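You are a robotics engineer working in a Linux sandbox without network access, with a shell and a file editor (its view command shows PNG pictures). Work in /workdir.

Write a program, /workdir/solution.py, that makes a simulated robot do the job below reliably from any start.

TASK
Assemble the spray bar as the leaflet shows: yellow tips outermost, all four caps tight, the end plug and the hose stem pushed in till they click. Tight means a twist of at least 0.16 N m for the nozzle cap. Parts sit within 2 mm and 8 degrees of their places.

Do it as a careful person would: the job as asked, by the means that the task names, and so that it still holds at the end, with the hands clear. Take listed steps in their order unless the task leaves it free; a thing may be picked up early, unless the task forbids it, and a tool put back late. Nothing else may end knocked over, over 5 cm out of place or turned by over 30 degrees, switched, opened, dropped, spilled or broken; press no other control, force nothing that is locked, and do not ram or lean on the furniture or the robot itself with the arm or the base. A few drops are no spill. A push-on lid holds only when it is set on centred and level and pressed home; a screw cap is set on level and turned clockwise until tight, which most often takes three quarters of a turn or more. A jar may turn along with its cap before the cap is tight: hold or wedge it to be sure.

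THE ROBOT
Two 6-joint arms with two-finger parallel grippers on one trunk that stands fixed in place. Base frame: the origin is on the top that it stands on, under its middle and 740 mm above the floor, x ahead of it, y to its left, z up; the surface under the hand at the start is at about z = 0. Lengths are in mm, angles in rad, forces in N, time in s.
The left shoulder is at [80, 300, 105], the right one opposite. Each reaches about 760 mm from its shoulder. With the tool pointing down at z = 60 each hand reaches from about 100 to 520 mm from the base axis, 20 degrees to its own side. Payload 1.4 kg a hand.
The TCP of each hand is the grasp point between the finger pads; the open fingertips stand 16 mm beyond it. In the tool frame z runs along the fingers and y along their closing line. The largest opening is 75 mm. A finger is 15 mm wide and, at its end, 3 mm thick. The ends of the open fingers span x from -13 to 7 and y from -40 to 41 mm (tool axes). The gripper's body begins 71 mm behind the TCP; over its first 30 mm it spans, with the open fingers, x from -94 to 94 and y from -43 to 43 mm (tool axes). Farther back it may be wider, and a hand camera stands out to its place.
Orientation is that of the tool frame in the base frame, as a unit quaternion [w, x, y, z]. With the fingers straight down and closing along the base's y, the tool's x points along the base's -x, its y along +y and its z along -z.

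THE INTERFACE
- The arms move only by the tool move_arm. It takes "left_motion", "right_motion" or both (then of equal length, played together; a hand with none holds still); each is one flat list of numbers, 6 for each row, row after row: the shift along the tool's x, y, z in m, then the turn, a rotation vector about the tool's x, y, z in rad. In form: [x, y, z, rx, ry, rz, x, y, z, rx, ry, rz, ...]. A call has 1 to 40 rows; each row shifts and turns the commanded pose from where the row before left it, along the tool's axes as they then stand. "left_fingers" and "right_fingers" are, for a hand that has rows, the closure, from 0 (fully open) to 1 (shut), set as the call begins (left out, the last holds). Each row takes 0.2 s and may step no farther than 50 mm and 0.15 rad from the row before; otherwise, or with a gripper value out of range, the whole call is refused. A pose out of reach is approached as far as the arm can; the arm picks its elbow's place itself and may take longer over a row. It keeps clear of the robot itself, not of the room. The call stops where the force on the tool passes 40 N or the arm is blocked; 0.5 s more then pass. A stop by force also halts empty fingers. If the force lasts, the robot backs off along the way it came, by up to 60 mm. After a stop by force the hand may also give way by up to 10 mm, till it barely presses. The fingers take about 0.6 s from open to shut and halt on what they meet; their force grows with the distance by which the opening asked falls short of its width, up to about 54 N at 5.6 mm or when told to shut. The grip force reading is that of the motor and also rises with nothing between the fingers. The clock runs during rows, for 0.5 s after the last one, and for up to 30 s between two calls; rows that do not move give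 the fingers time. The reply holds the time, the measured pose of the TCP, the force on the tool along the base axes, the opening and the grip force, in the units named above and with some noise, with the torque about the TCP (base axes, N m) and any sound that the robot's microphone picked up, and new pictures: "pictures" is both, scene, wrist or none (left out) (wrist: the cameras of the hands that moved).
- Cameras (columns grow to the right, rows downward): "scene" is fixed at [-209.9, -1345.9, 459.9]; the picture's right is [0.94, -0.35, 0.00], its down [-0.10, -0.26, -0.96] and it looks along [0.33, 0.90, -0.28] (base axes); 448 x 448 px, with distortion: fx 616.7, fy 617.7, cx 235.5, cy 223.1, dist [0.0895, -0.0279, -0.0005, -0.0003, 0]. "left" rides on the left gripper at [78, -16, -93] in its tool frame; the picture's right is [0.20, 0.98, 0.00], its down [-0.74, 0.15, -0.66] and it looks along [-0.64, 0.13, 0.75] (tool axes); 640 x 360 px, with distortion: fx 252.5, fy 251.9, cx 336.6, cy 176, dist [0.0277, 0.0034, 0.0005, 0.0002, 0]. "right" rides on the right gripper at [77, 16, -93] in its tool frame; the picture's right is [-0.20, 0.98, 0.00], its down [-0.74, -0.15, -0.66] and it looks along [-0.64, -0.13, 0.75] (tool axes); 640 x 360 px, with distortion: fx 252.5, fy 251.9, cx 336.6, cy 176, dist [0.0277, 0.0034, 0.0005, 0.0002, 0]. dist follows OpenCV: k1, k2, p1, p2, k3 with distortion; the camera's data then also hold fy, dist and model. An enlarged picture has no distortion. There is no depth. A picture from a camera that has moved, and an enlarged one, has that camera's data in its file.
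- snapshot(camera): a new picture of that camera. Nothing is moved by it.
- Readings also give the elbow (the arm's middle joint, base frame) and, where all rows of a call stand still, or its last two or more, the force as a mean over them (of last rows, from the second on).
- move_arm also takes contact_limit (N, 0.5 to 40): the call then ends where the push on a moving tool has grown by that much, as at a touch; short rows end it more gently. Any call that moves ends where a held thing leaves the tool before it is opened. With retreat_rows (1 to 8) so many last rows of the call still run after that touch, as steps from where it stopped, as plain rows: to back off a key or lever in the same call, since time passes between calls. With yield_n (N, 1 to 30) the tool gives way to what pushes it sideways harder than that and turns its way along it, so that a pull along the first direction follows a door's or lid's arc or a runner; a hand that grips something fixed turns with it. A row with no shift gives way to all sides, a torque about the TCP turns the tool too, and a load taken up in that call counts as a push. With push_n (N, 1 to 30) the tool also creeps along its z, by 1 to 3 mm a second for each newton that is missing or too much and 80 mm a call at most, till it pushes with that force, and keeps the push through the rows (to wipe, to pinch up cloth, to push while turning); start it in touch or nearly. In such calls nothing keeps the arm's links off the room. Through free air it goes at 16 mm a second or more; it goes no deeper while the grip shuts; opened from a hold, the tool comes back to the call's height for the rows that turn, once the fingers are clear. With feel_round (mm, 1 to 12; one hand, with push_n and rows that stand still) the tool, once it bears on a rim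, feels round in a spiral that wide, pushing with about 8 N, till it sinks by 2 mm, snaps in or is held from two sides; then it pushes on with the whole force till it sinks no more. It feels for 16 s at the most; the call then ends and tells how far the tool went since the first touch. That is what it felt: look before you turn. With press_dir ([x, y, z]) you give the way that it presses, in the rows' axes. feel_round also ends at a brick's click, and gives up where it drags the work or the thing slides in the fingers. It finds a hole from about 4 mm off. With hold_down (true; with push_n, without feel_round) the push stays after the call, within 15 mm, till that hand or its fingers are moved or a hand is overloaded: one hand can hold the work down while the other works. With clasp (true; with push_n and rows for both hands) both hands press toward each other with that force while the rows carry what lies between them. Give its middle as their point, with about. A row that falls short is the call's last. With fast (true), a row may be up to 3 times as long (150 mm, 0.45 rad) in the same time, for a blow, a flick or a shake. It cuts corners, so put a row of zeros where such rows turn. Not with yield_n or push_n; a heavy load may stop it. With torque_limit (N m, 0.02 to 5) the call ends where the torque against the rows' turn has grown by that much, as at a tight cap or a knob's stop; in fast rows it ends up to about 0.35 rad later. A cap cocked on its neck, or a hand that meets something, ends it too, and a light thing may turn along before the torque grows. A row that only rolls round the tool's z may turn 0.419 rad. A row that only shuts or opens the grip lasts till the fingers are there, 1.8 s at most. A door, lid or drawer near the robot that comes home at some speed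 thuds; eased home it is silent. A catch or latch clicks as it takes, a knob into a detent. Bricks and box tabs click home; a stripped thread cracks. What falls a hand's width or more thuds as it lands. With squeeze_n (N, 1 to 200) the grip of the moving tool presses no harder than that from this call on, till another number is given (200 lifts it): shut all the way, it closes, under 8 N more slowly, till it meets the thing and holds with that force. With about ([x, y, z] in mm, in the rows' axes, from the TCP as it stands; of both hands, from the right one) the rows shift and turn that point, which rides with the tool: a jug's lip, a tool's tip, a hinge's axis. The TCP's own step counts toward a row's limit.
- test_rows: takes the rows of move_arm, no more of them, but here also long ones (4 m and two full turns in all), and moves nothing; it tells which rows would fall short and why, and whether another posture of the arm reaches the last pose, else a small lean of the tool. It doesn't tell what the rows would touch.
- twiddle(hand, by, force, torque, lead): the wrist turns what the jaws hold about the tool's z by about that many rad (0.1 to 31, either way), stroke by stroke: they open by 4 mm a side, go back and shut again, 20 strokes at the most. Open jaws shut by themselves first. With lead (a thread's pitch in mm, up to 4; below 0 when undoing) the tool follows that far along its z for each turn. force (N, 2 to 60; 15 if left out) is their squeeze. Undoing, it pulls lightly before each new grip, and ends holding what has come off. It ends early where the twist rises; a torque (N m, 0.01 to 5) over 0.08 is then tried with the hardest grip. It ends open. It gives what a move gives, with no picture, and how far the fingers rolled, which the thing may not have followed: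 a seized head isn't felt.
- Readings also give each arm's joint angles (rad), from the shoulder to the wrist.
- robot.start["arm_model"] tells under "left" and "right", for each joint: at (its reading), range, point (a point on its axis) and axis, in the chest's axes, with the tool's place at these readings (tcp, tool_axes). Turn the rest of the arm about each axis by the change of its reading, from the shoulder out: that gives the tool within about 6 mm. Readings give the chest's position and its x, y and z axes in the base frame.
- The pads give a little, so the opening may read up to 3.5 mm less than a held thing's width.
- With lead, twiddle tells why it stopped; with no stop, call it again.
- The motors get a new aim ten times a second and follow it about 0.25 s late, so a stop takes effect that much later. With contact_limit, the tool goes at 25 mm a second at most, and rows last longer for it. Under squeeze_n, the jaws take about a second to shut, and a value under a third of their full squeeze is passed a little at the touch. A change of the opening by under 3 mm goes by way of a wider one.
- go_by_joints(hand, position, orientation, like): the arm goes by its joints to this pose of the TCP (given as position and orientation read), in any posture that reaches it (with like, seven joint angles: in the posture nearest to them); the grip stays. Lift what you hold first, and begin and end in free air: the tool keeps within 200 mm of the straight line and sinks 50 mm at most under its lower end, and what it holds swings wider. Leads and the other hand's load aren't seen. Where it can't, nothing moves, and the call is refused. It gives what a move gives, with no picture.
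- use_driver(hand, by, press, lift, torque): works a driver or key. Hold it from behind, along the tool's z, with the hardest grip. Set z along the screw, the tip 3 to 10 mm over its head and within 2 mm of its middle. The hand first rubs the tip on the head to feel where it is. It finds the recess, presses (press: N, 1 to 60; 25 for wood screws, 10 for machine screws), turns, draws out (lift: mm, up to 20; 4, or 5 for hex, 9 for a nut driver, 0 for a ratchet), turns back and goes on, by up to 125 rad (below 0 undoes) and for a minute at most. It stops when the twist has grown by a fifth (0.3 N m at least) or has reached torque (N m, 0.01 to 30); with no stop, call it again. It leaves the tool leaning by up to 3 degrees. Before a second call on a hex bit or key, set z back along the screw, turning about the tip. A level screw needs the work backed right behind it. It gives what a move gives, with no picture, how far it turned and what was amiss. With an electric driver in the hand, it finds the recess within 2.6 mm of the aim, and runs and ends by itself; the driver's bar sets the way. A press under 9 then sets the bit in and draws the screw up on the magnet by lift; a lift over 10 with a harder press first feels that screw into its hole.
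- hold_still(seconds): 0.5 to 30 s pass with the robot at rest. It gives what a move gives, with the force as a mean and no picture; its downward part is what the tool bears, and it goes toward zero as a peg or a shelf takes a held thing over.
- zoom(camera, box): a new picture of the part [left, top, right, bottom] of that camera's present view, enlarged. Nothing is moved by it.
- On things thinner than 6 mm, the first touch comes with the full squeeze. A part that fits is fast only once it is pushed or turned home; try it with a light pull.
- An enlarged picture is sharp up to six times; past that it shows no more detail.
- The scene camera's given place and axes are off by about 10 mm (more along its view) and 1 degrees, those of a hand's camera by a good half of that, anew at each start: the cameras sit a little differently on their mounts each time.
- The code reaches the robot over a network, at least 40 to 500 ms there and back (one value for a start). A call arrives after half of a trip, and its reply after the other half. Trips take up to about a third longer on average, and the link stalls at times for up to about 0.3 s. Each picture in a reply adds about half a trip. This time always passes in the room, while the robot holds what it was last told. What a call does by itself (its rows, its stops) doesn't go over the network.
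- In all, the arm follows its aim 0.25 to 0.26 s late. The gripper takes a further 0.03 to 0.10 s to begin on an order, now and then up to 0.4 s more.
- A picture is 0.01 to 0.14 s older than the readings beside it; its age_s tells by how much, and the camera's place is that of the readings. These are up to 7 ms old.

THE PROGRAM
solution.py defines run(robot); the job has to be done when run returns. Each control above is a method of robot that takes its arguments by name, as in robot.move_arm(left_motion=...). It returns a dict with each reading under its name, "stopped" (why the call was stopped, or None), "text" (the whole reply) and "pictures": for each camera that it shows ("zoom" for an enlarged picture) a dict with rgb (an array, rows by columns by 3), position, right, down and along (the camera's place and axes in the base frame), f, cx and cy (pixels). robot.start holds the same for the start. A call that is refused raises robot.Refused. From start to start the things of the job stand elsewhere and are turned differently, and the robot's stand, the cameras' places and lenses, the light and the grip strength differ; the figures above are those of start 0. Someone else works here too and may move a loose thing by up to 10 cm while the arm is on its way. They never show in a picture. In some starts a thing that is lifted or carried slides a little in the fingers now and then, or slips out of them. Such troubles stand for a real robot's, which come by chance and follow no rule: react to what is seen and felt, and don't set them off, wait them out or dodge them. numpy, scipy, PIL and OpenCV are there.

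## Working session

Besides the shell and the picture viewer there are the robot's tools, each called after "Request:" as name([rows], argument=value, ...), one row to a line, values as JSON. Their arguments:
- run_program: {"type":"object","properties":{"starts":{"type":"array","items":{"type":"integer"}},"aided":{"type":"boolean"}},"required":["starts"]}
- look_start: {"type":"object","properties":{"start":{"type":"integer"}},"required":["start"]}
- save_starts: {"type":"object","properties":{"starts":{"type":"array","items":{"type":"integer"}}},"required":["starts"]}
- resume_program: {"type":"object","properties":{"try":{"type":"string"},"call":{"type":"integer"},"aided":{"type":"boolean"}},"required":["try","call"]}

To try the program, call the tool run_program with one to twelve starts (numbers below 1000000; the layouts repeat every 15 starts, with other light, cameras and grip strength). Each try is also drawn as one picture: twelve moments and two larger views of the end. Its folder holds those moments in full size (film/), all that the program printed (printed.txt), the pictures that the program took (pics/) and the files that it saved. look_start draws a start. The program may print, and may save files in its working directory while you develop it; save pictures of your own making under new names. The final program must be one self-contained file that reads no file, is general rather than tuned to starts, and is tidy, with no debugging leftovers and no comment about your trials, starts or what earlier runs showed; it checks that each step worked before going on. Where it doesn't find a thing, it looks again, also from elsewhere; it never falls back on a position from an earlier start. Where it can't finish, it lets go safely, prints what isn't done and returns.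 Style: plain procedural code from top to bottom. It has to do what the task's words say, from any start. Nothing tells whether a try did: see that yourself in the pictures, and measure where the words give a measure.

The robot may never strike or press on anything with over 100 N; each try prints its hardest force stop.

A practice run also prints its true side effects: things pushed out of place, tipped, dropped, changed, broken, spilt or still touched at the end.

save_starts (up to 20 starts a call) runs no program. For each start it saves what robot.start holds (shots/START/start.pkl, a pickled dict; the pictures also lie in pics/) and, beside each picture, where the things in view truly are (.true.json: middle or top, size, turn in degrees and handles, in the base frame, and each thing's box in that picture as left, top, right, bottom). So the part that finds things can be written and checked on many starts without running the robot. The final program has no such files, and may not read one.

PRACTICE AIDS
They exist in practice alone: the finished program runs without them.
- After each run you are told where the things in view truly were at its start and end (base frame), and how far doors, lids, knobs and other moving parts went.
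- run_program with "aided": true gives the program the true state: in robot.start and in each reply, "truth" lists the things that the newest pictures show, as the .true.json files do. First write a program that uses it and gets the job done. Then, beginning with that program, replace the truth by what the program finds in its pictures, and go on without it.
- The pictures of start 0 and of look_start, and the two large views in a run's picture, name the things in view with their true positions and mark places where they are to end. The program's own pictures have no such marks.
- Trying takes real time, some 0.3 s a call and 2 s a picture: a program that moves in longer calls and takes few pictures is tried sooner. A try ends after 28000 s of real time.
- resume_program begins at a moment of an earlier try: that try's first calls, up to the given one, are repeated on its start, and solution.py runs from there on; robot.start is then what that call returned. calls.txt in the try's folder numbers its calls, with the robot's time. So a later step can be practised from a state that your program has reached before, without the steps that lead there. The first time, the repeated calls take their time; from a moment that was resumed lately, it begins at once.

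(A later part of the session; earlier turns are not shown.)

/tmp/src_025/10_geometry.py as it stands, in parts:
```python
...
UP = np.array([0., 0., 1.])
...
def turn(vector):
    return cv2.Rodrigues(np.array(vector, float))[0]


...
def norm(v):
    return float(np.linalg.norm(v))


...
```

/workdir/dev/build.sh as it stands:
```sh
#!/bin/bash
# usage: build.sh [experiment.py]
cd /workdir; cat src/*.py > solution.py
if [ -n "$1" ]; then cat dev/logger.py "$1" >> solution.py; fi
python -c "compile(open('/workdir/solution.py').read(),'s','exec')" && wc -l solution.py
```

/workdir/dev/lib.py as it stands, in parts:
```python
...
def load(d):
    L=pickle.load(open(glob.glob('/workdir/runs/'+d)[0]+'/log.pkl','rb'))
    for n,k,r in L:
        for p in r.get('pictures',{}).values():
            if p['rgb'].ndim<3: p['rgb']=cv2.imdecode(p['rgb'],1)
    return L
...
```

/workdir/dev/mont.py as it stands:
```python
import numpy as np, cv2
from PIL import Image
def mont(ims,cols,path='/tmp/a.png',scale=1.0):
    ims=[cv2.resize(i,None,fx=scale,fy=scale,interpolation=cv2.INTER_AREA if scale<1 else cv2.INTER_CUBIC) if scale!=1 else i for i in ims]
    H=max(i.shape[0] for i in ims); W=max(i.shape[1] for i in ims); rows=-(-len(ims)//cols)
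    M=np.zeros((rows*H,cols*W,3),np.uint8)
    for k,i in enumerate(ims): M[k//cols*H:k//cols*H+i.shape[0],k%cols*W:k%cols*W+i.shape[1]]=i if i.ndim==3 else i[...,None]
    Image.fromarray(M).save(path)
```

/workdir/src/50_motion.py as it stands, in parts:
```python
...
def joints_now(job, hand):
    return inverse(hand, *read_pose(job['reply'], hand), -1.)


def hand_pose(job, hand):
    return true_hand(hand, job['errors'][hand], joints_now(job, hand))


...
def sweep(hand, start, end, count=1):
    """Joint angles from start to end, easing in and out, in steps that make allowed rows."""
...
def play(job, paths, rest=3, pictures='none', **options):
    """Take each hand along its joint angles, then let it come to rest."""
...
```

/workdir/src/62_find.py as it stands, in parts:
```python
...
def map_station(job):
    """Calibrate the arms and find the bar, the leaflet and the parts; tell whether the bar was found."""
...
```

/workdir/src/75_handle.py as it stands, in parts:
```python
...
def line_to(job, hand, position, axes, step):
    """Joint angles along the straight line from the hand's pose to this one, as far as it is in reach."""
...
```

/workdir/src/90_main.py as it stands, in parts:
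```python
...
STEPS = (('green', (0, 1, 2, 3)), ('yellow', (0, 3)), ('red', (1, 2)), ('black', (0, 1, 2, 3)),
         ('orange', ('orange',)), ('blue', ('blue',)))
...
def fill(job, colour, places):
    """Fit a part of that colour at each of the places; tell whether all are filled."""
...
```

```bash
cd /workdir; for s in 41 42 48 49; do echo == $s; grep -n -E "PLAN (orange|blue)|press|eased|pop|snap|port gap|seated|NOT SEAT|stopped|laid" runs/027_start$s/notes.txt | tail -n 32 | cut -c1-190; done
```

```text
== 41
45:80   seated True [ 0.2 -1.2  0.1] [('filter', [340, 379, 69], 0)]
61:100   seated True [-0.1  0.3  0.4] [('filter', [340, 301, 69], 0)]
74:121   seated True [ 0.4 -0.3  0.5] [('filter', [340, 223, 69], 0), ('ay tip', [341, 223, 89], 0)]
88:141   seated True [0.3 0.2 0.7] [('ay tip', [340, 458, 89], 0), ('filter', [340, 457, 69], 0)]
101:159   seated True [0.3 0.  0.5] [('filter', [340, 301, 69], 0), ('ay tip', [340, 302, 89], 0)]
120:181   seated True [ 0.3 -0.2  0.3] [('ay tip', [340, 380, 89], 0), ('filter', [340, 379, 69], 0)]
152:226    >> ['stopped in row 6 (left hand): the torque grew by the amount asked; the commanded pose is now the measured one']
153:226   stroke 32 True [-0.01, -0.05, -0.07] [0.4, 0.0, -0.6] 28.8 stopped in row 6 (left hand): the torque grew by the amount asked; the commanded pose is now the measured one
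186:290    >> ['stopped in row 12 (left hand): the torque grew by the amount asked; the commanded pose is now the measured one']
187:290   stroke 68 True [-0.05, 0.02, -0.09] [0.5, 0.8, -0.6] 28.8 stopped in row 12 (left hand): the torque grew by the amount asked; the commanded pose is now the measured one
220:370    >> ['stopped in row 9 (left hand): the torque grew by the amount asked; the commanded pose is now the measured one']
221:370   stroke 47 True [-0.07, -0.06, -0.11] [0.3, 0.3, 0.1] 29.0 stopped in row 9 (left hand): the torque grew by the amount asked; the commanded pose is now the measured one
254:416    >> ['stopped in row 26 (left hand): the torque grew by the amount asked; the commanded pose is now the measured one']
255:416   stroke 168 True [-0.09, 0.07, -0.12] [-1.5, -0.9, -0.2] 28.7 stopped in row 26 (left hand): the torque grew by the amount asked; the commanded pose is now the measured one
257:420 PLAN orange [434.5 636.4   5.5] [1. 0. 0.] False 0.0
259:423 PLAN orange [450.  617.8   9.2] [0. 1. 0.] (4.7, 'left', 6.02, 1.72, 'orange', array([332.6, 493.3,  40. ])) 0.3
276:443    >> ['heard: snap']
277:443   press 4 [ -0.7 -19.9   0. ] [-0.6  0.3 -0.2] [-0.8, 2.7, -1.4]
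278:444   eased [ -0.1 -17.9  -0.1] [0.1 0.1 0. ] [1.2, 3.3, -1.0]
279:447   seated True [-0.2 -0.8  0.7] [('d plug', [340, 510, 40], 90)]
280:447 PLAN blue [331.7  78.4  10.1] [1. 0. 0.] False 0.0
282:450 PLAN blue [358.7 102.1   8.7] [ 0.1 -1.   0. ] (3.2, 'left', 0.0, 1.46, 'blue', array([332.4, 186.5,  40. ])) 1.2
293:466   press 4 [-0.5 18.4  0.2] [ 0.2  0.2 -0.1] [-0.2, -4.4, -0.7]
294:467    >> ['heard: snap']
295:467   press 7 [ 0.1 20.2  0.1] [ 0.4  0.2 -0.1] [0.0, -7.9, 1.0]
296:468    >> ['heard: pop']
297:468   eased [ 0.  18.3 -0.2] [-0.2  0.  -0.5] [-0.5, -0.2, 0.1]
307:476   press 4 [ 0.1 18.   0.4] [-0.   0.1  0. ] [0.3, -5.4, 0.0]
308:477    >> ['heard: snap']
309:477   press 7 [ 0.3 19.8  0. ] [ 0.2 -0.1  0.2] [1.8, -8.8, -0.3]
310:478   eased [ 0.5 17.7 -0.5] [-0.4 -0.2  0.2] [-0.2, -2.9, -1.0]
311:481   seated True [-0.5  0.6 -0. ] [('e stem', [340, 161, 40], 90)]
== 42
298:470   press 7 [ 1.4 23.9 -2.9] [0.6 0.5 0.3] [0.1, -9.9, -1.7]
299:471    >> ['heard: pop']
300:471   eased [ 1.5 22.1 -2.8] [-0.2  0.5  0. ] [-0.9, -1.5, -1.0]
310:479   press 4 [-1.3  9.8  0.3] [-0.3  0.1 -0.2] [1.3, -2.8, 0.5]
311:480   press 7 [-1.3 10.4  0.3] [-0.   0.2 -0.2] [0.8, -5.2, -0.3]
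312:481   press 10 [-1.2 11.4  0.3] [ 0.2  0.1 -0.2] [-0.4, -11.2, 0.5]
313:482   press 13 [-1.2 12.5  0.3] [ 0.3 -0.  -0.2] [0.7, -12.8, 0.3]
315:483   port gap [-0.  -0.1  0. ] 0.72 9 [-1.9 -4.5  2. ]
316:484   press 17 [-1.  14.2 -0.2] [ 0.5  0.  -0.2] [-0.7, -16.9, -0.1]
318:485   port gap [0.4 0.  0.1] 0.71 8 [-1.5 -3.4  2.6]
319:486   press 22 [-1.1 15.8  0.1] [ 0.3  0.3 -0.1] [-1.7, -23.2, -1.0]
321:487   port gap [ 0.5 -0.1  0.2] 0.8 8 [-1.3 -1.8  2.7]
322:488   eased [-1.   9.4  0. ] [-1.   0.5 -0.7] [0.9, -0.6, -0.2]
332:497   press 4 [ 0.9 20.5 -2.8] [ 1.4 -0.   0.2] [0.8, -1.2, -2.1]
333:498   press 7 [ 0.8 22.2 -2.6] [ 0.7  0.5 -0.2] [-1.1, -9.1, -1.7]
334:499   press 10 [ 0.6 23.1 -2.1] [ 0.3  0.3 -0.3] [0.2, -9.4, -0.5]
335:500   press 13 [ 0.7 24.2 -2.2] [ 0.4  0.4 -0.3] [-1.2, -15.0, -0.6]
337:501   port gap [-0.2  0.3 -0. ] 1.0 9 [-0.2  6.9 -0.7]
338:502   press 17 [ 0.4 25.6 -2. ] [ 0.1  0.4 -0.5] [1.3, -16.8, 0.5]
340:503   port gap [0.5 0.3 0.1] 1.0 7 [ 0.4  8.  -0.2]
341:504    >> ['stops so far: 1', 'stopped in row 7 (right hand): the arm was blocked (hand on something outside); the commanded pose is now the measured one']
342:504   press 22 [-0.  14.4 -1.8] [-3.4  0.3 -0.5] [-0.9, -1.9, 0.7]
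344:505   port gap [-0.2 -5.3 -0.1] 1.0 17 [ 0.5  0.8 -2.8]
346:506   eased [ 0.7 20.  -2.2] [-1.7  0.5 -0.5] [0.5, -0.5, 0.2]
356:515 laid down [ 343.6 -122.    12.1] [-0.5  0.9 -0. ]
357:515 PLAN blue [ 343.6 -122.    12.1] [-0.5  0.9 -0. ] (4.6, 'right', 3.67, -1.43, 'blue', array([347.9, -20.4,  40. ])) 1.3
360:518 PLAN blue [ 338.9 -126.     9.5] [-0.5  0.9 -0. ] (4.8, 'right', 3.14, -1.43, 'blue', array([347.9, -20.4,  40. ])) 1.0
380:534   press 4 [ 0.6 21.5 -1.3] [ 0.8 -0.1  0. ] [0.9, -3.8, -0.2]
381:535    >> ['heard: snap', 'stops so far: 1']
382:535   press 7 [ 0.4 23.4 -1.2] [ 0.4 -0.1  0.2] [0.1, -9.4, -0.5]
384:536   eased [ 1.  21.2 -1.3] [-0.2 -0.4 -0.3] [0.6, -2.5, 1.3]
387:539   seated True [ 1.7  3.5 -1.1] [('e stem', [340, -39, 40], 90)]
== 48
65:126   seated True [-0.2  0.3  0.1] [('filter', [340, -177, 69], 0)]
84:153   seated True [ 0.4 -0.4  0.3] [('filter', [340, -177, 69], 0), ('ay tip', [340, -176, 89], 0)]
97:173   seated True [ 0.2 -0.1  0.2] [('filter', [340, 57, 69], 0), ('ay tip', [340, 57, 89], 0)]
113:194   seated True [-0.1  0.4  0.3] [('filter', [340, -99, 69], 0), ('ay tip', [340, -99, 89], 0)]
132:216   seated True [ 0.3 -0.5  0.3] [('ay tip', [341, -21, 89], 0), ('filter', [340, -21, 69], 0)]
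165:264    >> ['stopped in row 15 (left hand): the torque grew by the amount asked; the commanded pose is now the measured one']
166:264   stroke 93 True [-0.08, -0.02, 0.01] [-0.5, 1.4, 0.6] 28.7 stopped in row 15 (left hand): the torque grew by the amount asked; the commanded pose is now the measured one
198:327    >> ['stopped in row 17 (right hand): the torque grew by the amount asked; the commanded pose is now the measured one']
199:327   stroke 106 True [0.02, -0.05, -0.11] [-0.1, 0.5, -0.3] 28.8 stopped in row 17 (right hand): the torque grew by the amount asked; the commanded pose is now the measured one
233:378    >> ['stopped in row 18 (right hand): the torque grew by the amount asked; the commanded pose is now the measured one']
234:378   stroke 110 True [0.05, -0.04, -0.15] [0.6, 0.6, 0.3] 29.0 stopped in row 18 (right hand): the torque grew by the amount asked; the commanded pose is now the measured one
272:436    >> ['stopped in row 26 (right hand): the torque grew by the amount asked; the commanded pose is now the measured one']
273:436   stroke 168 True [-0.14, 0.35, 0.02] [-0.3, 0.5, 0.4] 28.4 stopped in row 26 (right hand): the torque grew by the amount asked; the commanded pose is now the measured one
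275:440 PLAN orange [280.2 106.9  10.7] [1. 0. 0.] False 0.0
277:444 PLAN orange [295.9  86.1  11. ] [ 0.1  1.  -0. ] (5.1, 'left', 0.0, 0.99, 'orange', array([332. ,  91.2,  40. ])) 0.8
291:462   press 4 [ -0.8 -16.9  -0.4] [-0.1  0.2 -0.1] [1.3, 1.7, -1.3]
292:463    >> ['heard: snap']
293:463   press 7 [ -0.9 -18.6  -0.3] [-0.2 -0.  -0.2] [2.3, 6.2, -0.6]
294:464   eased [ -0.7 -17.4  -1. ] [ 0.1  0.  -0. ] [1.0, 0.3, -1.0]
295:467   seated True [ 0.3  0.5 -0.1] [('d plug', [340, 110, 40], 90)]
296:467 PLAN blue [ 287.7 -270.4   10.3] [1. 0. 0.] False 0.0
298:471 PLAN blue [ 300.2 -248.6   10.5] [ 0.6 -0.8  0. ] (3.0, 'right', 0.0, 0.99, 'blue', array([ 331.7, -215.6,   40. ])) 0.8
310:489   press 4 [-0.6 17.4 -0.1] [-0.   0.1  0.1] [-0.5, -4.0, -0.3]
311:490    >> ['heard: snap']
312:490   press 7 [-0.8 18.9 -0.3] [ 0.2 -0.1  0.3] [0.2, -6.3, -1.0]
313:491    >> ['heard: pop']
314:491   eased [-0.2 18.1 -0.9] [-0.1 -0.4  0.2] [-0.9, -0.7, 0.0]
318:495   press 4 [-1.2 15.7 -1.4] [0.1 0.6 0.2] [1.8, -1.6, -2.0]
319:496    >> ['heard: snap']
320:496   press 7 [-0.8 19.  -1.6] [0.4 0.3 0.5] [1.4, -3.3, -3.1]
321:497   eased [-0.2 17.8 -2.1] [0.2 0.1 0.3] [-0.5, 0.2, -0.3]
322:500   seated True [-0.1 -0.1 -0.4] [('e stem', [340, -239, 40], 90)]
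== 49
67:155   seated True [-0.1  0.2  0.1] [('filter', [340, -99, 69], 0)]
80:173   seated True [ 0.1 -0.3  0.5] [('ay tip', [340, -177, 89], 0), ('filter', [340, -177, 69], 0)]
101:200   seated True [-0.4  0.5  0.2] [('filter', [340, 57, 69], 0), ('ay tip', [340, 58, 89], 0)]
117:221   seated True [-0.2 -0.2  0.7] [('ay tip', [339, -99, 89], 0), ('filter', [340, -99, 69], 0)]
131:241   seated True [-0.4  0.4  0.4] [('filter', [340, -21, 69], 0), ('ay tip', [340, -20, 89], 0)]
163:289    >> ['stopped in row 10 (right hand): the torque grew by the amount asked; the commanded pose is now the measured one']
164:289   stroke 55 True [0.05, 0.1, 0.01] [-0.8, 0.3, 1.0] 29.1 stopped in row 10 (right hand): the torque grew by the amount asked; the commanded pose is now the measured one
199:339    >> ['stopped in row 16 (left hand): the torque grew by the amount asked; the commanded pose is now the measured one']
200:339   stroke 96 True [-0.12, 0.02, -0.12] [0.9, -0.1, 0.2] 28.9 stopped in row 16 (left hand): the torque grew by the amount asked; the commanded pose is now the measured one
230:387    >> ['stopped in row 18 (right hand): the torque grew by the amount asked; the commanded pose is now the measured one']
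231:387   stroke 109 True [-0.05, -0.05, -0.19] [-0.1, 1.3, 0.1] 28.8 stopped in row 18 (right hand): the torque grew by the amount asked; the commanded pose is now the measured one
261:459    >> ['stopped in row 20 (right hand): the torque grew by the amount asked; the commanded pose is now the measured one']
262:459   stroke 126 True [0.02, -0.08, -0.17] [-0.4, -0.8, -0.4] 28.9 stopped in row 20 (right hand): the torque grew by the amount asked; the commanded pose is now the measured one
264:463 PLAN orange [359.8 263.    9.1] [1. 0. 0.] False 0.0
266:467 PLAN orange [385.7 242.5   9.1] [-0.3  1.   0. ] (2.7, 'left', 3.14, -1.39, 'orange', array([336.4,  95. ,  40. ])) 1.3
280:485   press 4 [  0.8 -18.1  -1.1] [-1.  -0.3 -0.5] [0.5, 1.2, -1.0]
281:486    >> ['heard: snap']
282:486   press 7 [  0.8 -20.1  -1.3] [-0.8 -0.  -0.1] [-1.0, 7.9, -1.1]
283:487   eased [  0.5 -18.4  -1.4] [-0.  -0.3  0.3] [0.0, 2.2, 0.1]
284:490   seated True [ 0.3 -0.3  0.1] [('d plug', [340, 110, 40], 90)]
285:490 PLAN blue [ 405.4 -326.5   10.5] [1. 0. 0.] False 0.0
287:494 PLAN blue [ 434.4 -301.6    8.9] [-0. -1.  0.] (2.4, 'right', 3.14, -1.4, 'blue', array([ 336.9, -211.8,   40. ])) 1.1
304:514   press 4 [ 0.1 20.  -1.8] [1.4 0.2 0.3] [0.5, -1.5, -1.7]
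305:515    >> ['heard: snap']
306:515   press 7 [-0.2 22.6 -2. ] [ 0.8 -0.   0.3] [-0.2, -8.4, -1.0]
307:516    >> ['heard: pop']
308:516   eased [ 0.1 20.9 -2.1] [0.3 0.2 0.3] [-1.3, -1.1, -1.1]
318:524   press 4 [ 0.1 10.2 -1.6] [-0.7  0.2 -0.5] [1.4, -3.2, -2.3]
319:525    >> ['heard: snap']
320:525   press 7 [ 0.7 20.5 -2.7] [2.  0.1 0.4] [0.6, -4.4, -2.1]
321:526   eased [ 0.2 19.3 -3. ] [1.6 0.  0.2] [-1.2, -0.5, -1.2]
322:529   seated True [ 0.4  1.8 -0.8] [('e stem', [340, -239, 40], 90)]
```

```bash
cd /workdir; for r in 021 023 025 027; do echo $r; grep -c "pop" runs/${r}_*/notes.txt | tr '\n' ' ' | sed 's/runs\///g; s/\/notes.txt//g'; echo; done; grep -h -B3 -A2 "pop" runs/02[135]_*/notes.txt | cut -c1-150 | head -60; cat dev/lib.py
```

```text
021
021_start15:0 021_start21:0 021_start22:0 021_start23:0 021_start26:0 021_start27:1 021_start28:0 021_start29:1 
023
023_start21:0 023_start30:0 023_start31:0 023_start32:0 023_start33:0 023_start34:0 023_start35:0 023_start36:0 023_start37:0 023_start38:0 023_start39:0 023_start51:2 
025
025_start40:0 025_start41:0 025_start42:0 025_start43:0 025_start44:0 025_start46:0 025_start47:0 025_start48:0 025_start49:0 025_start50:1 025_start52:0 025_start54:0 
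027
027_start41:1 027_start42:1 027_start43:0 027_start48:1 027_start49:1 027_start50:0 027_start53:0 027_start54:0 
513    >> ['heard: snap']
513   press 7 [349.5 312.4  47.7] [0.8, 6.3, 1.6]
514   press 1 [349.3 312.6  47.7] [0.2, 4.1, 0.8]
515    >> ['heard: pop']
517   seated True [-0.   4.2 -1.2] [('d plug', [340, 315, 38], 98)]
517 NOT SEATED
--
421   aside [0.4 0.  0.5] gap 5.3 askew 0.4
423    >> ['heard: snap']
423   press 7 [331.6 -34.9  55.2] [-2.1, 5.9, -2.9]
424    >> ['heard: pop']
424   press 1 [331.9 -35.3  55.9] [1.0, 3.7, 3.0]
425   press 8 [331.3 -34.5  57.9] [-3.9, 12.2, -1.2]
--
594   aside [ 0.7  0.  -0.2] gap 5.3 askew 0.3
596    >> ['heard: snap']
596   press 7 [335.5 218.6  52.1] [-3.6, 6.1, -1.5]
597    >> ['heard: pop']
597   press 1 [335.6 218.5  52.2] [-0.8, 4.7, -0.3]
598    >> ['heard: snap']
--
638   aside [-0.2 -0.  -0.1] gap 5.0 askew 0.1
640    >> ['heard: snap']
640   press 7 [ 333.8 -132.6   47.7] [-1.0, -5.3, 0.3]
641    >> ['heard: pop']
641   press 1 [ 333.8 -132.6   47.7] [-1.4, -5.4, 1.3]
642    >> ['heard: snap']
--
723   port gap [-0.9  0.8 -0.2] 1.0
724   press 1 [338.9  15.8  54.3] [3.5, 6.0, 2.9]
725    >> ['heard: snap']
727    >> ['heard: pop']
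728   held [-2.3  0.8  4. ] [-0.2  1.9 -1.4] 0.84 47
728   goal [342.   -4.3  41.8] 1.0 24 1
import glob,pickle,sys,time
sys.path.insert(0,'/workdir/dev')
for f in sorted(glob.glob('/workdir/src/*.py')): exec(compile(open(f).read(),f,'exec'))
from mont import mont
np.set_printoptions(precision=2, suppress=True, linewidth=170)
def note(*a): pass
def show(*a): pass
def truth_near(*a): pass
def load(d):
    L=pickle.load(open(glob.glob('/workdir/runs/'+d)[0]+'/log.pkl','rb'))
    for n,k,r in L:
        for p in r.get('pictures',{}).values():
            if p['rgb'].ndim<3: p['rgb']=cv2.imdecode(p['rgb'],1)
    return L
def rawview(p,white=None):
    rgb=p['rgb']; white=white_of(rgb) if white is None else white
    return dict(size=rgb.shape[:2],rgb=rgb.astype(np.float32)*np.float32(0.6/white),white=white,place=np.array(p['position'],float),axes=Rotation.from_matrix(np.array([p['right'],p['down'],p['along']],float).T).as_matrix(),
        f=np.array([p['f'],p.get('fy',p['f'])],float),centre=np.array([p['cx'],p['cy']],float),dist=np.array(p.get('dist',np.zeros(5)),float),cache={})
def img(v): return np.ascontiguousarray(np.clip(v['rgb']*255,0,255).astype(np.uint8))
def draw(im,v,shape,p,R,col=(255,0,255),hiding=(),k=1):
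    pts,_=outline(v,shape,p,R,hiding)
    for u in project(v,pts@R.T+p): cv2.circle(im,tuple(np.round(((u+.5)*k-.5)*8).astype(int)),8,col,-1,cv2.LINE_AA,3)
    return im
def frame(axis,spin=0.):
    z=unit(axis); x=np.cross([0,1.,0],z) if abs(z[2])>0.9 else np.cross(UP,z); x=unit(x)
    return np.c_[x,np.cross(z,x),z]@rot_z(spin)
def views(L):
    out=[]; wh={}
    for i,(n,k,r) in enumerate(L):
        for c,p in r.get('pictures',{}).items():
            h=k['camera'] if c=='zoom' else c
            if h=='scene': continue
            v=rawview(p,wh.get(h) if c=='zoom' else None); wh[h]=v['white']
            R=v['axes']@camera_axes(h).T; v['qcam']=inverse(h,v['place']-R@CAMERA_PLACE[h],R,-0.05)
            if c!='zoom': v['qtool']=inverse(h,*read_pose(r,h),-0.05)
            v.update(hand=h,i=i,zoom=c=='zoom',truth=r.get('truth'),p=p); out.append(v)
    return out
def truths(L):
    T={}
    for n,k,r in L:
        for t in r.get('truth',[]): T[tuple(t['centre'])]=t
    return list(T.values())
def survey_views(s):
    L=load(f'00[78]_start{s}'); V=[v for v in views(L) if not v['zoom'] and v['qcam'] is not None and v['i']<=19]
    for v in V: v['q']=v['qcam']; v['slopes']=camera_slopes(v['hand'],v['q'])
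    return L,V
def mosaic(V,z,xs,ys):
    G=np.stack(np.meshgrid(xs,ys,indexing='ij')+[np.full((len(xs),len(ys)),z)],-1) if False else np.dstack([*np.meshgrid(xs,ys,indexing='ij'),np.full((len(xs),len(ys)),float(z))])
    S=[]
    for h in SIDE:
        W=[v for v in V if v['hand']==h]; fm=cv2.dilate((np.percentile([v['rgb'].mean(2) for v in W],80,axis=0)<0.42).astype(np.uint8),np.ones((9,9)))
        for v in W:
            u=project(v,G).astype(np.float32); im=cv2.remap(v['rgb'],u[...,0],u[...,1],cv2.INTER_LINEAR)
            d=G-v['place']; ok=in_picture(v,u)&(cv2.remap(fm,u[...,0],u[...,1],cv2.INTER_NEAREST)==0)&((d@v['axes'][:,2])>30)&(-d[...,2]/np.linalg.norm(d,axis=2)>0.6)
            im[~ok]=np.nan; S.append(im)
    import warnings; warnings.simplefilter('ignore')
    return np.nan_to_num(np.nanmedian(S,0))
def mapped(s):
    L,V=survey_views(s); S=[x for v in V for x in spots_of(v)]
    job=dict(errors=rough_errors(V,S),prior={h:(np.zeros(len(ERROR_SD)),ERROR_SD.copy()) for h in SIDE}); settle_views(job['errors'],V)
    job['marks']=[mark_of(g) for g in gather(S) if len(g)>1]
    adjust(job,3); job['m']=[measure_mount(job,h,V) for h in SIDE]; adjust(job,6); settle_views(job['errors'],V)
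    return L,V,job
def loadjob(d,idx=None):
    L=load(d); job=pickle.load(open(glob.glob('/workdir/runs/'+d)[0]+'/job.pkl','rb')); V=[]
    job.setdefault('mount',{h:(CAMERA_PLACE[h],camera_axes(h)) for h in SIDE}); job.setdefault('misses',[]); job.setdefault('refused',{h:[] for h in SIDE})
    for i,(n,k,r) in enumerate(L):
        if idx is not None and i not in idx: continue
        for c,p in r.get('pictures',{}).items():
            h=k['camera'] if c=='zoom' else c
            if h=='scene': continue
            v=view_of(job,h,p,job['lens'][h]['white'] if c=='zoom' else None); v.update(i=i,zoom=c=='zoom'); V.append(v)
    return L,V,job
def label(im,t): cv2.putText(im,str(t),(5,22),0,0.7,(255,0,255),2); return im
def joint_fit(W,make,p0,pos,axes,free_sd,view_sd=0.3,iters=5,reach=3):
    """make(params)->layers; shared position + per-view shift"""
    from scipy.optimize import least_squares
    p=np.array(p0,float); n=len(p); pos=np.array(pos,float); off=np.zeros((len(W),3))
    def sd(h,P):
        e=np.roll(h,-1,0)-h; l=np.linalg.norm(e,axis=1,keepdims=True); k=l[:,0]>1e-6; nn=np.c_[e[:,1],-e[:,0]][k]/l[k]; return (P@nn.T-(h[k]*nn).sum(1)).max(1)
    for it in range(iters):
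        Ed=[]
        for v,o in zip(W,off):
            sc=v['f'][0]/((pos-v['place'])@v['axes'][:,2]); e=[]
            for sh,col,lo,hi in make(p):
                pt,nr=outline(v,sh,pos+o,axes); k=(pt[:,2]>=lo)&(pt[:,2]<=hi); pt,nr=pt[k],nr[k]
                if len(pt)==0: e.append(np.zeros((0,2))); continue
                u=project(v,pt@axes.T+pos+o); of,fl=find_edges(tint(v,col),u,nr,max(reach*0.55**it,0.6)*sc); k=fl>0.25*np.percentile(fl,70)
                e.append((u+nr*of[:,None])[k])
            Ed.append((sc,e))
        def res(x):
            out=[(x[:n]-p0)/free_sd,x[n+3:]/view_sd]; Ly=make(x[:n])
            for j,(v,(sc,e)) in enumerate(zip(W,Ed)):
                P=x[n:n+3]+x[n+3+3*j:n+6+3*j]
                for (sh,*_),ee in zip(Ly,e):
                    if len(ee): out.append(np.min([sd(hull_of(v,pc@axes.T+P)[1],ee) for pc in sh],0)/sc/0.1)
            return np.concatenate(out)
        o=least_squares(res,np.r_[p,pos,off.ravel()],loss='soft_l1',f_scale=1.0+2*(it<2),max_nfev=8,diff_step=None); p=o.x[:n]; pos=o.x[n:n+3]; off=o.x[n+3:].reshape(-1,3)
    ims=[]
    for v,o_ in zip(W,off):
        im=img(v)
        for sh,*_ in make(p): draw(im,v,sh,pos+o_,axes)
        ims.append(im)
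    return p,pos,off,ims,np.median(abs(o.fun))*0.1
def drawbox(im,v,c,R,lo,hi,col=(255,0,255),k=1):
    P=box_piece(*zip(lo,hi))@R.T+c
    for i in range(8):
        for j in (1,2,4):
            if not i&j:
                X=np.linspace(P[i],P[i|j],12)
                if ((X-v['place'])@v['axes'][:,2]).min()>20: cv2.polylines(im,[np.round(((project(v,X)+.5)*k-.5)*8).astype(np.int32)],False,col,1,cv2.LINE_AA,3)
```

```bash
cd /workdir; for s in 43 50 53 54; do echo == $s; grep -n -E "PLAN (orange|blue)|press|eased|pop|snap|port gap|seated.*(plug|stem)|NOT SEAT" runs/027_start$s/notes.txt | cut -c1-190; done
```

```text
== 43
285:428 PLAN orange [396.9 164.6   8.3] [1. 0. 0.] False 0.0
287:432 PLAN orange [426.9 146.6   7.8] [-0.6  0.8  0. ] (3.5, 'left', 3.14, -1.21, 'orange', array([341.6,  -5. ,  40. ])) 0.8
298:448    >> ['heard: snap']
299:448   press 4 [  0.3 -19.9   0.3] [-0.5  0.1  0.2] [-2.3, 5.5, -0.2]
300:449   eased [  0.7 -18.9   0.2] [-0.1  0.1  0.3] [-2.1, 2.9, -0.6]
301:452   seated True [0.2 0.  0.4] [('d plug', [340, 10, 40], 90)]
302:452 PLAN blue [ 389.5 -411.    10. ] [1. 0. 0.] False 0.0
304:456 PLAN blue [ 421.2 -386.9    8.6] [-0.1 -1.   0. ] (2.6, 'right', 3.14, -1.42, 'blue', array([ 342.9, -311.8,   40. ])) 1.4
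315:472   press 4 [ 0.2 11.7 -1.8] [ 0.  -0.  -0.1] [2.0, -3.3, -1.2]
316:473    >> ['heard: snap']
317:473   press 7 [ 0.1 22.1 -3.2] [ 2.7 -0.   0.2] [1.3, -4.5, -0.8]
318:474   eased [ 0.9 21.  -3.2] [ 2.2 -0.2  0.2] [-0.3, -0.7, 1.2]
319:477   seated True [ 0.4  3.3 -1.5] [('e stem', [340, -339, 40], 90)]
== 50
282:427 PLAN orange [445.6 128.    8.6] [1. 0. 0.] False 0.0
284:431 PLAN orange [465.1 107.3   9. ] [0. 1. 0.] (3.1, 'left', 3.14, -1.42, 'orange', array([340.7,  -3. ,  40. ])) 1.0
301:451   press 4 [ -1.3 -18.8  -0.5] [-0.5  0.3  0.1] [-0.4, 4.2, 1.2]
302:452    >> ['heard: snap']
303:452   press 7 [ -1.7 -20.6  -0.6] [-0.8  0.3 -0. ] [-2.0, 9.4, -1.9]
304:453   eased [ -0.7 -18.5  -1. ] [-0.1  0.2 -0. ] [2.7, -0.2, 1.2]
305:456   seated True [-0.3 -0.2  0.2] [('d plug', [340, 10, 40], 90)]
306:456 PLAN blue [ 268.8 -471.    11.2] [1. 0. 0.] False 0.0
308:460 PLAN blue [ 306.4 -450.2   10.5] [-0.4 -0.9  0. ] (2.5, 'right', 3.14, -1.41, 'blue', array([ 343.2, -309.8,   40. ])) 0.9
322:478   press 4 [ 0.6 19.  -1.3] [ 1.7 -0.1  0.3] [1.1, -2.1, -2.1]
323:479    >> ['heard: snap']
324:479   press 7 [ 0.7 21.8 -1.4] [ 1.  -0.   0.2] [0.1, -7.6, -0.5]
325:480   eased [ 1.1 19.8 -1.3] [ 0.5 -0.1  0.2] [0.3, -1.9, -0.2]
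326:483   seated True [-0.   2.1 -0.7] [('e stem', [340, -339, 40], 90)]
== 53
314:569 PLAN orange [249.1 130.   10.1] [1. 0. 0.] False 0.0
316:573 PLAN orange [274.6 109.6  10.9] [-0.4  0.9  0. ] (3.5, 'left', 3.14, -1.21, 'orange', array([338.5, -54.9,  40. ])) 1.4
327:589   press 4 [  0.1 -18.7   0.1] [-0.6 -0.1 -0.1] [-0.3, 3.9, -0.7]
328:590    >> ['heard: snap']
329:590   press 7 [ -0.4 -20.7   0.4] [-0.5  0.  -0.1] [-0.8, 8.8, -1.4]
330:591   eased [  0.2 -18.6  -0.2] [ 0.1 -0.1  0. ] [-0.2, 2.1, -0.3]
331:594   seated True [-0.1 -0.6  0.4] [('d plug', [340, -40, 40], 90)]
332:594 PLAN blue [ 262.6 -544.2   10.5] [1. 0. 0.] False 0.0
334:598 PLAN blue [ 281.  -523.8   11.2] [ 0.4 -0.9 -0. ] (3.6, 'right', 0.0, 1.47, 'blue', array([ 338. , -361.7,   40. ])) 0.9
345:614    >> ['heard: snap']
346:614   press 4 [-0.9 18.  -0.8] [ 0.4  0.1 -0. ] [1.0, -4.5, 0.3]
347:615   eased [-0.2 16.7 -1.1] [-0.  -0.3 -0.1] [0.8, -1.4, 0.5]
348:618   seated True [-0.4 -0.5  0. ] [('e stem', [340, -389, 40], 90)]
== 54
304:491 PLAN orange [287.5 192.8  10.6] [1. 0. 0.] False 0.0
306:495 PLAN orange [301.7 172.4   9. ] [ 0.2  1.  -0. ] (2.2, 'left', 3.14, -1.42, 'orange', array([341.2,  91. ,  40. ])) 0.9
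323:515   press 4 [  0.8 -21.1  -0.7] [-0.8  0.  -0.2] [0.0, 4.6, -0.1]
324:516    >> ['heard: snap']
325:516   press 7 [  0.8 -23.2  -0.9] [-0.8  0.2 -0.1] [-0.6, 9.7, -1.9]
326:517   eased [  0.8 -21.4  -1. ] [-0.2  0.4  0. ] [0.9, 1.1, -0.1]
327:520   seated True [ 0.1 -1.1 -0.6] [('d plug', [340, 110, 40], 90)]
328:520 PLAN blue [ 333.5 -251.5   10.5] [1. 0. 0.] False 0.0
330:524 PLAN blue [ 369.6 -228.8    9.8] [-0.4 -0.9  0. ] (3.5, 'right', 0.0, 0.98, 'blue', array([ 339.2, -215.8,   40. ])) 0.8
347:545   press 4 [-1.1 16.9 -0. ] [-0.2 -0.1 -0.2] [0.9, -3.4, -1.1]
348:546    >> ['heard: snap']
349:546   press 7 [-0.8 18.4  0.3] [-0.  -0.3  0. ] [0.3, -6.0, -2.2]
350:547   eased [-0.5 17.1 -0.3] [-0.9 -1.  -0.3] [0.6, -2.1, -1.6]
351:550   seated True [-0.2 -0.3 -0.2] [('e stem', [340, -239, 40], 90)]
```

```bash
cd /workdir; cat > /tmp/a.py <<'E'
import pickle,numpy as np
np.set_printoptions(precision=2,suppress=True,linewidth=200)
for s,c in ((41,467),(48,490),(49,515),(42,470)):
    L=pickle.load(open(f'runs/027_start{s}/log.pkl','rb'))
    print('==',s)
    for i in range(c-3,c+4):
        n,k,r=L[i]
        h='left' if 'left_motion' in k or k.get('camera')=='left' else 'right'
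        m=np.array(k.get(h+'_motion',[0]*6)).reshape(-1,6)
        print(i,n,len(m),m.sum(0)*[1000,1000,1000,57,57,57],{a:b for a,b in k.items() if 'motion' not in a},r.get(h+'_joint angles'),r.get(h+'_force'),r.get(h+'_moment'),r.get(h+'_width'),r.get(h+'_finger_force'),[t for t in r.get('truth',[]) if 'stem' in t['name']] if s==41 else [(t['centre'],t['tilt']) for t in r.get('truth',[]) if 'stem' in t['name']])
E
python /tmp/a.py; sed -n 465,470p runs/027_start41/calls.txt | cut -c1-200
```

```text
== 41
464 zoom 1 [0 0 0 0 0 0] {'camera': 'left', 'box': [224, 83, 467, 219]} None None None None None [{'name': 'hose stem', 'centre': [340.0, 144.0, 40.0], 'size': [20.0, 23.0, 51.0], 'yaw': 5.0, 'tilt': 90, 'foot_top_z': [30.0, 50.0]}]
465 move_arm 10 [16.08  0.26  1.41 -0.05 -0.05  0.  ] {'pictures': 'none'} [0.602, 0.342, 0.0, 1.745, 1.127, 1.618, -0.953] [1.2, -1.6, -0.3] [-0.03, 0.06, 0.02] 21.8 26.6 [{'name': 'hose stem', 'centre': [340.0, 159.0, 40.0], 'size': [20.0, 23.0, 51.0], 'yaw': -29.0, 'tilt': 90, 'foot_top_z': [30.0, 50.0]}]
466 move_arm 7 [19.77 -5.55 -0.89  1.3   4.82 -0.45] {'pictures': 'none'} [0.599, 0.34, 0.0, 1.749, 1.131, 1.623, -0.956] [-0.2, -4.4, -0.7] [-0.02, 0.06, 0.03] 21.8 25.8 [{'name': 'hose stem', 'centre': [340.0, 160.0, 40.0], 'size': [20.0, 23.0, 51.0], 'yaw': -18.0, 'tilt': 90, 'foot_top_z': [30.0, 50.0]}]
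467 move_arm 7 [17.85 -4.07  0.16  0.99  3.56 -0.19] {'pictures': 'none'} [0.595, 0.339, 0.0, 1.752, 1.131, 1.627, -0.96] [0.0, -7.9, 1.0] [0.03, 0.02, 0.01] 21.8 26.0 [{'name': 'hose stem', 'centre': [340.0, 161.0, 40.0], 'size': [20.0, 23.0, 51.0], 'yaw': -17.0, 'tilt': 90, 'foot_top_z': [30.0, 50.0]}]
468 move_arm 8 [-33.86   9.81   0.33  -2.09  -8.     0.73] {'pictures': 'none'} [0.597, 0.335, 0.0, 1.758, 1.122, 1.62, -0.965] [-0.5, -0.2, 0.1] [0.0, -0.04, 0.01] 21.8 26.2 [{'name': 'hose stem', 'centre': [340.0, 161.0, 40.0], 'size': [20.0, 23.0, 51.0], 'yaw': -34.0, 'tilt': 90, 'foot_top_z': [30.0, 50.0]}]
469 move_arm 11 [-21.98  -0.18  -1.86   0.07   0.06  -0.  ] {'pictures': 'none'} [0.639, 0.379, 0.0, 1.695, 1.147, 1.62, -0.923] [-1.0, 1.4, -0.7] [-0.05, 0.02, -0.01] 21.8 26.2 [{'name': 'hose stem', 'centre': [342.0, 145.0, 41.0], 'size': [20.0, 23.0, 51.0], 'yaw': -29.0, 'tilt': 90, 'foot_top_z': [31.0, 51.0]}]
470 zoom 1 [0 0 0 0 0 0] {'camera': 'left', 'box': [222, 82, 466, 219]} None None None None None [{'name': 'hose stem', 'centre': [342.0, 145.0, 41.0], 'size': [20.0, 23.0, 51.0], 'yaw': -29.0, 'tilt': 90, 'foot_top_z': [31.0, 51.0]}]
== 48
487 zoom 1 [0 0 0 0 0 0] {'camera': 'right', 'box': [197, 81, 443, 219]} None None None None None [([340.0, -256.0, 41.0], 90)]
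488 move_arm 10 [14.86 -1.34  9.29  0.01  0.12 -0.02] {'pictures': 'none'} [-0.272, 0.218, 0.0, 2.114, 0.949, 1.012, 1.347] [1.0, -0.1, -0.1] [-0.02, 0.09, 0.04] 22.0 27.1 [([340.0, -240.0, 40.0], 90)]
489 move_arm 7 [10.75 -4.63  0.52  1.09  2.85  0.04] {'pictures': 'none'} [-0.271, 0.218, 0.0, 2.115, 0.951, 1.009, 1.349] [-0.5, -4.0, -0.3] [-0.06, -0.03, 0.01] 22.0 26.7 [([340.0, -240.0, 40.0], 90)]
490 move_arm 7 [ 9.31 -3.5   1.46  0.8   2.13  0.06] {'pictures': 'none'} [-0.269, 0.22, 0.0, 2.117, 0.949, 1.004, 1.344] [0.2, -6.3, -1.0] [-0.1, 0.02, 0.03] 22.0 27.4 [([340.0, -239.0, 40.0], 90)]
491 move_arm 8 [-18.94   7.15  -1.04  -1.79  -4.75  -0.38] {'pictures': 'none'} [-0.269, 0.215, 0.0, 2.121, 0.941, 1.009, 1.347] [-0.9, -0.7, 0.0] [0.0, -0.02, 0.01] 22.0 26.6 [([340.0, -239.0, 40.0], 90)]
492 move_arm 11 [-19.11   1.64 -11.9   -0.01  -0.15   0.02] {'pictures': 'none'} [-0.339, 0.25, 0.0, 2.08, 0.993, 1.005, 1.265] [-0.5, 2.0, -0.3] [-0.04, -0.01, -0.05] 22.0 26.9 [([340.0, -256.0, 42.0], 90)]
493 zoom 1 [0 0 0 0 0 0] {'camera': 'right', 'box': [197, 80, 444, 219]} None None None None None [([340.0, -256.0, 42.0], 90)]
== 49
512 zoom 1 [0 0 0 0 0 0] {'camera': 'right', 'box': [232, 102, 441, 220]} None None None None None [([340.0, -259.0, 42.0], 90)]
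513 move_arm 10 [-16.47  -0.34   2.66   0.06  -0.05   0.  ] {'pictures': 'none'} [0.26, 0.087, 0.0, 2.021, 0.983, 1.436, -1.312] [-1.3, -1.6, -0.9] [-0.1, -0.02, 0.02] 21.9 26.9 [([340.0, -248.0, 41.0], 88)]
514 move_arm 7 [-12.34  -3.44   1.86   0.47  -4.27  -1.11] {'pictures': 'none'} [0.26, 0.089, 0.0, 2.019, 0.974, 1.389, -1.321] [0.5, -1.5, -1.7] [-0.02, -0.04, 0.02] 21.9 26.9 [([340.0, -240.0, 40.0], 91)]
515 move_arm 7 [-21.48  -3.51   4.27   0.45  -3.3   -0.96] {'pictures': 'none'} [0.276, 0.091, 0.0, 2.019, 0.97, 1.4, -1.307] [-0.2, -8.4, -1.0] [0.15, 0.04, 0.12] 21.9 26.6 [([340.0, -239.0, 40.0], 90)]
516 move_arm 8 [28.26  7.04 -3.19 -0.92  6.72  1.75] {'pictures': 'none'} [0.274, 0.094, 0.0, 2.016, 0.976, 1.408, -1.307] [-1.3, -1.1, -1.1] [0.01, -0.03, 0.03] 21.9 27.3 [([340.0, -239.0, 40.0], 90)]
517 move_arm 12 [24.78  0.64 -4.12 -0.09  0.08 -0.  ] {'pictures': 'none'} [0.195, 0.075, 0.0, 2.037, 0.979, 1.389, -1.386] [1.3, 1.1, 0.2] [0.04, -0.03, -0.02] 21.9 26.4 [([341.0, -257.0, 40.0], 90)]
518 zoom 1 [0 0 0 0 0 0] {'camera': 'right', 'box': [232, 102, 443, 221]} None None None None None [([341.0, -257.0, 40.0], 90)]
== 42
467 zoom 1 [0 0 0 0 0 0] {'camera': 'right', 'box': [229, 96, 441, 215]} None None None None None [([338.0, -60.0, 43.0], 90)]
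468 move_arm 10 [-16.04   1.07   2.67  -0.03  -0.02   0.  ] {'pictures': 'none'} [0.787, 0.424, 0.0, 1.592, 1.002, 1.491, -0.716] [-0.1, -3.3, -2.1] [0.05, 0.05, 0.01] 20.8 26.1 [([339.0, -50.0, 42.0], 89)]
469 move_arm 7 [-19.26  -4.24   0.05   0.88  -5.5   -1.31] {'pictures': 'none'} [0.791, 0.426, 0.0, 1.592, 0.967, 1.461, -0.721] [0.3, -1.9, -0.9] [-0.04, -0.01, -0.02] 20.7 26.2 [([340.0, -40.0, 40.0], 91)]
470 move_arm 7 [-30.    -2.03   4.25   0.56  -4.22  -1.11] {'pictures': 'none'} [0.796, 0.45, 0.0, 1.559, 0.995, 1.463, -0.714] [0.1, -9.9, -1.7] [0.11, 0.2, 0.03] 20.2 25.3 [([340.0, -39.0, 40.0], 90)]
471 move_arm 8 [42.54  5.73 -0.31 -2.01  9.17  2.28] {'pictures': 'none'} [0.796, 0.456, 0.0, 1.553, 1.005, 1.475, -0.709] [-0.9, -1.5, -1.0] [0.13, 0.11, 0.03] 20.2 24.9 [([340.0, -39.0, 40.0], 90)]
472 move_arm 12 [25.86 -1.7  -4.2   0.05  0.03 -0.01] {'pictures': 'none'} [0.754, 0.396, 0.0, 1.646, 0.972, 1.47, -0.749] [0.9, 0.8, 0.2] [0.0, -0.01, -0.03] 20.1 30.0 [([339.0, -59.0, 38.0], 90)]
473 zoom 1 [0 0 0 0 0 0] {'camera': 'right', 'box': [223, 96, 450, 223]} None None None None None [([339.0, -59.0, 38.0], 90)]
465 995.5 s move_arm
466 997.5 s move_arm
467 999.5 s move_arm
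468 1001.7 s move_arm
469 1004.5 s move_arm
470 1004.5 s zoom
```

```bash
cd /workdir; cp solution.py /tmp/solution_full_dev.py; cat > dev/mk_ease.py <<'E'
import pickle,sys,numpy as np
D={}
for s,c in ((41,467),(48,490),(49,515),(42,470)):
    L=pickle.load(open(f'runs/027_start{s}/log.pkl','rb'))
    h='left' if 'left_motion' in L[c][1] else 'right'
    D[tuple(L[c][2][h+'_position'])]=(h,L[c][1][h+'_motion'],L[c+1][1][h+'_motion'])
src=open('src/10_geometry.py').read()+f'''
D={D!r}
def run(robot):
    st=robot.start
    key=min(D,key=lambda k: norm(np.array(k)-st[D[k][0]+'_position'])); h,push,ease=D[key]
    push=np.reshape(push,(-1,6)); ease=np.reshape(ease,(-1,6))
    def mv(name,rows,**o):
        r=robot.move_arm(**{{h+'_motion':np.ravel(rows).tolist()}},**o)
        print(name,[l for l in r['text'].split('\\n') if 'heard' in l or 'stopped' in l],r[h+'_position'],r[h+'_force'],r[h+'_moment'],r[h+'_width'],r[h+'_finger_force'],[(t['centre'],t['tilt']) for t in r['truth'] if 'stem' in t['name']])
    def back(rows): 
        rows=rows[np.abs(rows).sum(1)>0][::-1]
        return np.vstack([[np.r_[-turn(r[3:]).T@r[:3],-r[3:]] for r in rows],np.zeros((3,6))])
    Z=np.zeros((3,6)); F=h+'_fingers'
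'''+''.join('    '+l+'\n' for l in sys.argv[1].split(';'))
open('solution.py','w').write(src)
E
python dev/mk_ease.py "mv('ease',ease);mv('push',back(ease));mv('ease',ease);mv('push',back(ease));mv('more',push);mv('less',back(push));mv('ease',ease);mv('open',Z,**{F:1-35/75})"; tail -n 12 solution.py | cut -c1-200
```

```text
    def back(rows): 
        rows=rows[np.abs(rows).sum(1)>0][::-1]
        return np.vstack([[np.r_[-turn(r[3:]).T@r[:3],-r[3:]] for r in rows],np.zeros((3,6))])
    Z=np.zeros((3,6)); F=h+'_fingers'
    mv('ease',ease)
    mv('push',back(ease))
    mv('ease',ease)
    mv('push',back(ease))
    mv('more',push)
    mv('less',back(push))
    mv('ease',ease)
    mv('open',Z,**{F:1-35/75})
```

Request:
resume_program(try="027_start48", call=490, aided=true)

```text
start 48: the program ran to its end; ended at 1193 s after 8 calls; force stops 0; side effects: none; picture: runs/028_start48/film.png
truly, at the start (base frame, mm): tip filter middle [307.0, 187.0, 15.0], turned -111.0 degrees; spray tip middle [155.0, 0.0, 11.0], turned 143.0 degrees; tip filter middle [366.0, 112.0, 15.0], turned -59.0 degrees; spray tip middle [277.0, -343.0, 11.0], turned 54.0 degrees; tip filter middle [434.0, -47.0, 15.0], turned -170.0 degrees; spray tip middle [417.0, -137.0, 11.0], turned -57.0 degrees; tip filter middle [7.0, 184.0, 15.0], turned 146.0 degrees; nozzle cap middle [399.0, 166.0, 11.0], turned 71.0 degrees; nozzle cap middle [149.0, 138.0, 11.0], turned 148.0 degrees; nozzle cap middle [423.0, -244.0, 11.0], turned -74.0 degrees; nozzle cap middle [282.0, -52.0, 11.0], turned -47.0 degrees; end plug middle [305.0, 105.0, 10.0], turned -119.0 degrees; hose stem middle [323.0, -269.0, 10.0], turned 178.0 degrees; spray bar leaflet middle [589.0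, -100.0, 133.0], turned -90.0 degrees
truly, at the end (base frame, mm): spray tip middle [340.0, 57.0, 89.0], turned -96.0 degrees; tip filter middle [340.0, -99.0, 69.0], turned 15.0 degrees; spray tip middle [340.0, -99.0, 89.0], turned 54.0 degrees; tip filter middle [340.0, -177.0, 69.0], turned -39.0 degrees; spray tip middle [340.0, -21.0, 89.0], turned -11.0 degrees; spray tip middle [511.0, -415.0, 8.0], turned -102.0 degrees; nozzle cap middle [340.0, 57.0, 79.0], turned 136.0 degrees; nozzle cap middle [340.0, -21.0, 79.0], turned 34.0 degrees; nozzle cap middle [423.0, -244.0, 11.0], turned -74.0 degrees; nozzle cap middle [142.0, -13.0, 11.0], turned -161.0 degrees; end plug middle [305.0, 105.0, 10.0], turned -119.0 degrees; hose stem middle [323.0, -269.0, 10.0], turned 178.0 degrees; spray bar leaflet middle [589.0, -100.0, 133.0], turned -90.0 degrees
ease [] [345.4, -17.7, 185.2] [1.7, 1.0, 1.1] [0.02, -0.03, -0.01] 0.0 25.4 [([323.0, -269.0, 10.0], 90)]
push [] [383.8, -6.5, 197.0] [-2.9, -1.6, -1.3] [0.02, 0.0, -0.01] 0.0 26.2 [([323.0, -269.0, 10.0], 90)]
ease [] [352.3, -16.9, 184.4] [1.7, 2.8, 1.4] [-0.02, 0.01, 0.06] 0.0 25.9 [([323.0, -269.0, 10.0], 90)]
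push [] [388.1, -5.9, 199.6] [-2.3, -1.9, -1.4] [0.04, 0.02, -0.03] 0.0 25.7 [([323.0, -269.0, 10.0], 90)]
more [] [417.0, 7.4, 207.5] [-1.7, -1.9, -0.8] [0.03, -0.04, 0.0] 0.0 25.5 [([323.0, -269.0, 10.0], 90)]
less [] [392.3, -6.1, 195.7] [2.0, 2.2, 0.7] [-0.03, 0.05, 0.0] 0.0 26.1 [([323.0, -269.0, 10.0], 90)]
ease [] [353.1, -16.6, 185.5] [1.0, -0.4, -1.0] [-0.02, -0.06, 0.03] 0.0 26.2 [([323.0, -269.0, 10.0], 90)]
open [] [352.6, -16.5, 187.4] [-1.6, -1.4, -1.3] [0.01, -0.04, 0.0] 34.8 0.2 [([323.0, -269.0, 10.0], 90)]
```

```bash
cd /workdir; cat > dev/x_pop.py <<'E'

def heard(job): return [l[7:] for l in job['reply']['text'].split('\n') if l.startswith('heard')]
def stem(job,hand): 
    name={'plug':'end plug','stem':'hose stem'}[job['held'][hand]['kind']]
    return [(t['centre'][1:],t['tilt']) for t in job['robot'].truth if t['name']==name]
def click_in(job, hand, goal, distance):
    out, start, job['clicked'] = goal['out'], hand_pose(job, hand), False
    path = line_to(job, hand, start[0] - (distance - 1) * out, start[1], 2.5)
    play(job, {hand: path})
    aim = path[-1]
    def say(t): print(t,heard(job),(hand_pose(job,hand)[0]-start[0]).round(1),job['reply'][hand+'_force'],stem(job,hand))
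    def snap(aim):
        for force in (2,4,6,8,10,13,17):
            if job['clicked']: break
            aim = push(job, hand, aim, start, -out, force)
        say('snap at %d'%force); return aim
    def ease(aim):
        q=joints_now(job,hand); play(job, {hand: sweep(hand, aim, q, 5)}); say(' ease'); return q
    print(goal['place'],hand)
    aim=snap(aim)
    if not job['clicked']: return False
    aim=ease(aim)
    for force in (-1,-2,-4,-6,-9,-12,-16):
        if not job['clicked']: break
        aim = push(job, hand, aim, start, -out, force)
    say(' pulled, next %d'%force)
    aim=snap(aim)
    aim = push(job, hand, aim, start, -out, 14); say(' more')
    aim=ease(aim)
    for force in (-1,-2,-4,-6,-9,-12,-16):
        if not job['clicked']: break
        aim = push(job, hand, aim, start, -out, force)
    say(' pulled, next %d'%force)
    aim=snap(aim); aim=ease(aim)
    for way in (UP,np.array([1.,0,0])):
        for force in (1,2,3,5):
            if not job['clicked']: break
            aim = push(job, hand, aim, hand_pose(job,hand), way, force)
        say(' side %s next %d'%(way,force))
        aim = push(job, hand, aim, start, -out, 0)
        aim=snap(aim); aim=ease(aim)
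    return job['clicked']
def main(job):
    map_station(job)
    for colour,places in STEPS[4:]: fill(job,colour,places)
E
cat dev/full.py >/dev/null; dev/build.sh dev/x_pop.py
```

```text
2218 solution.py
```

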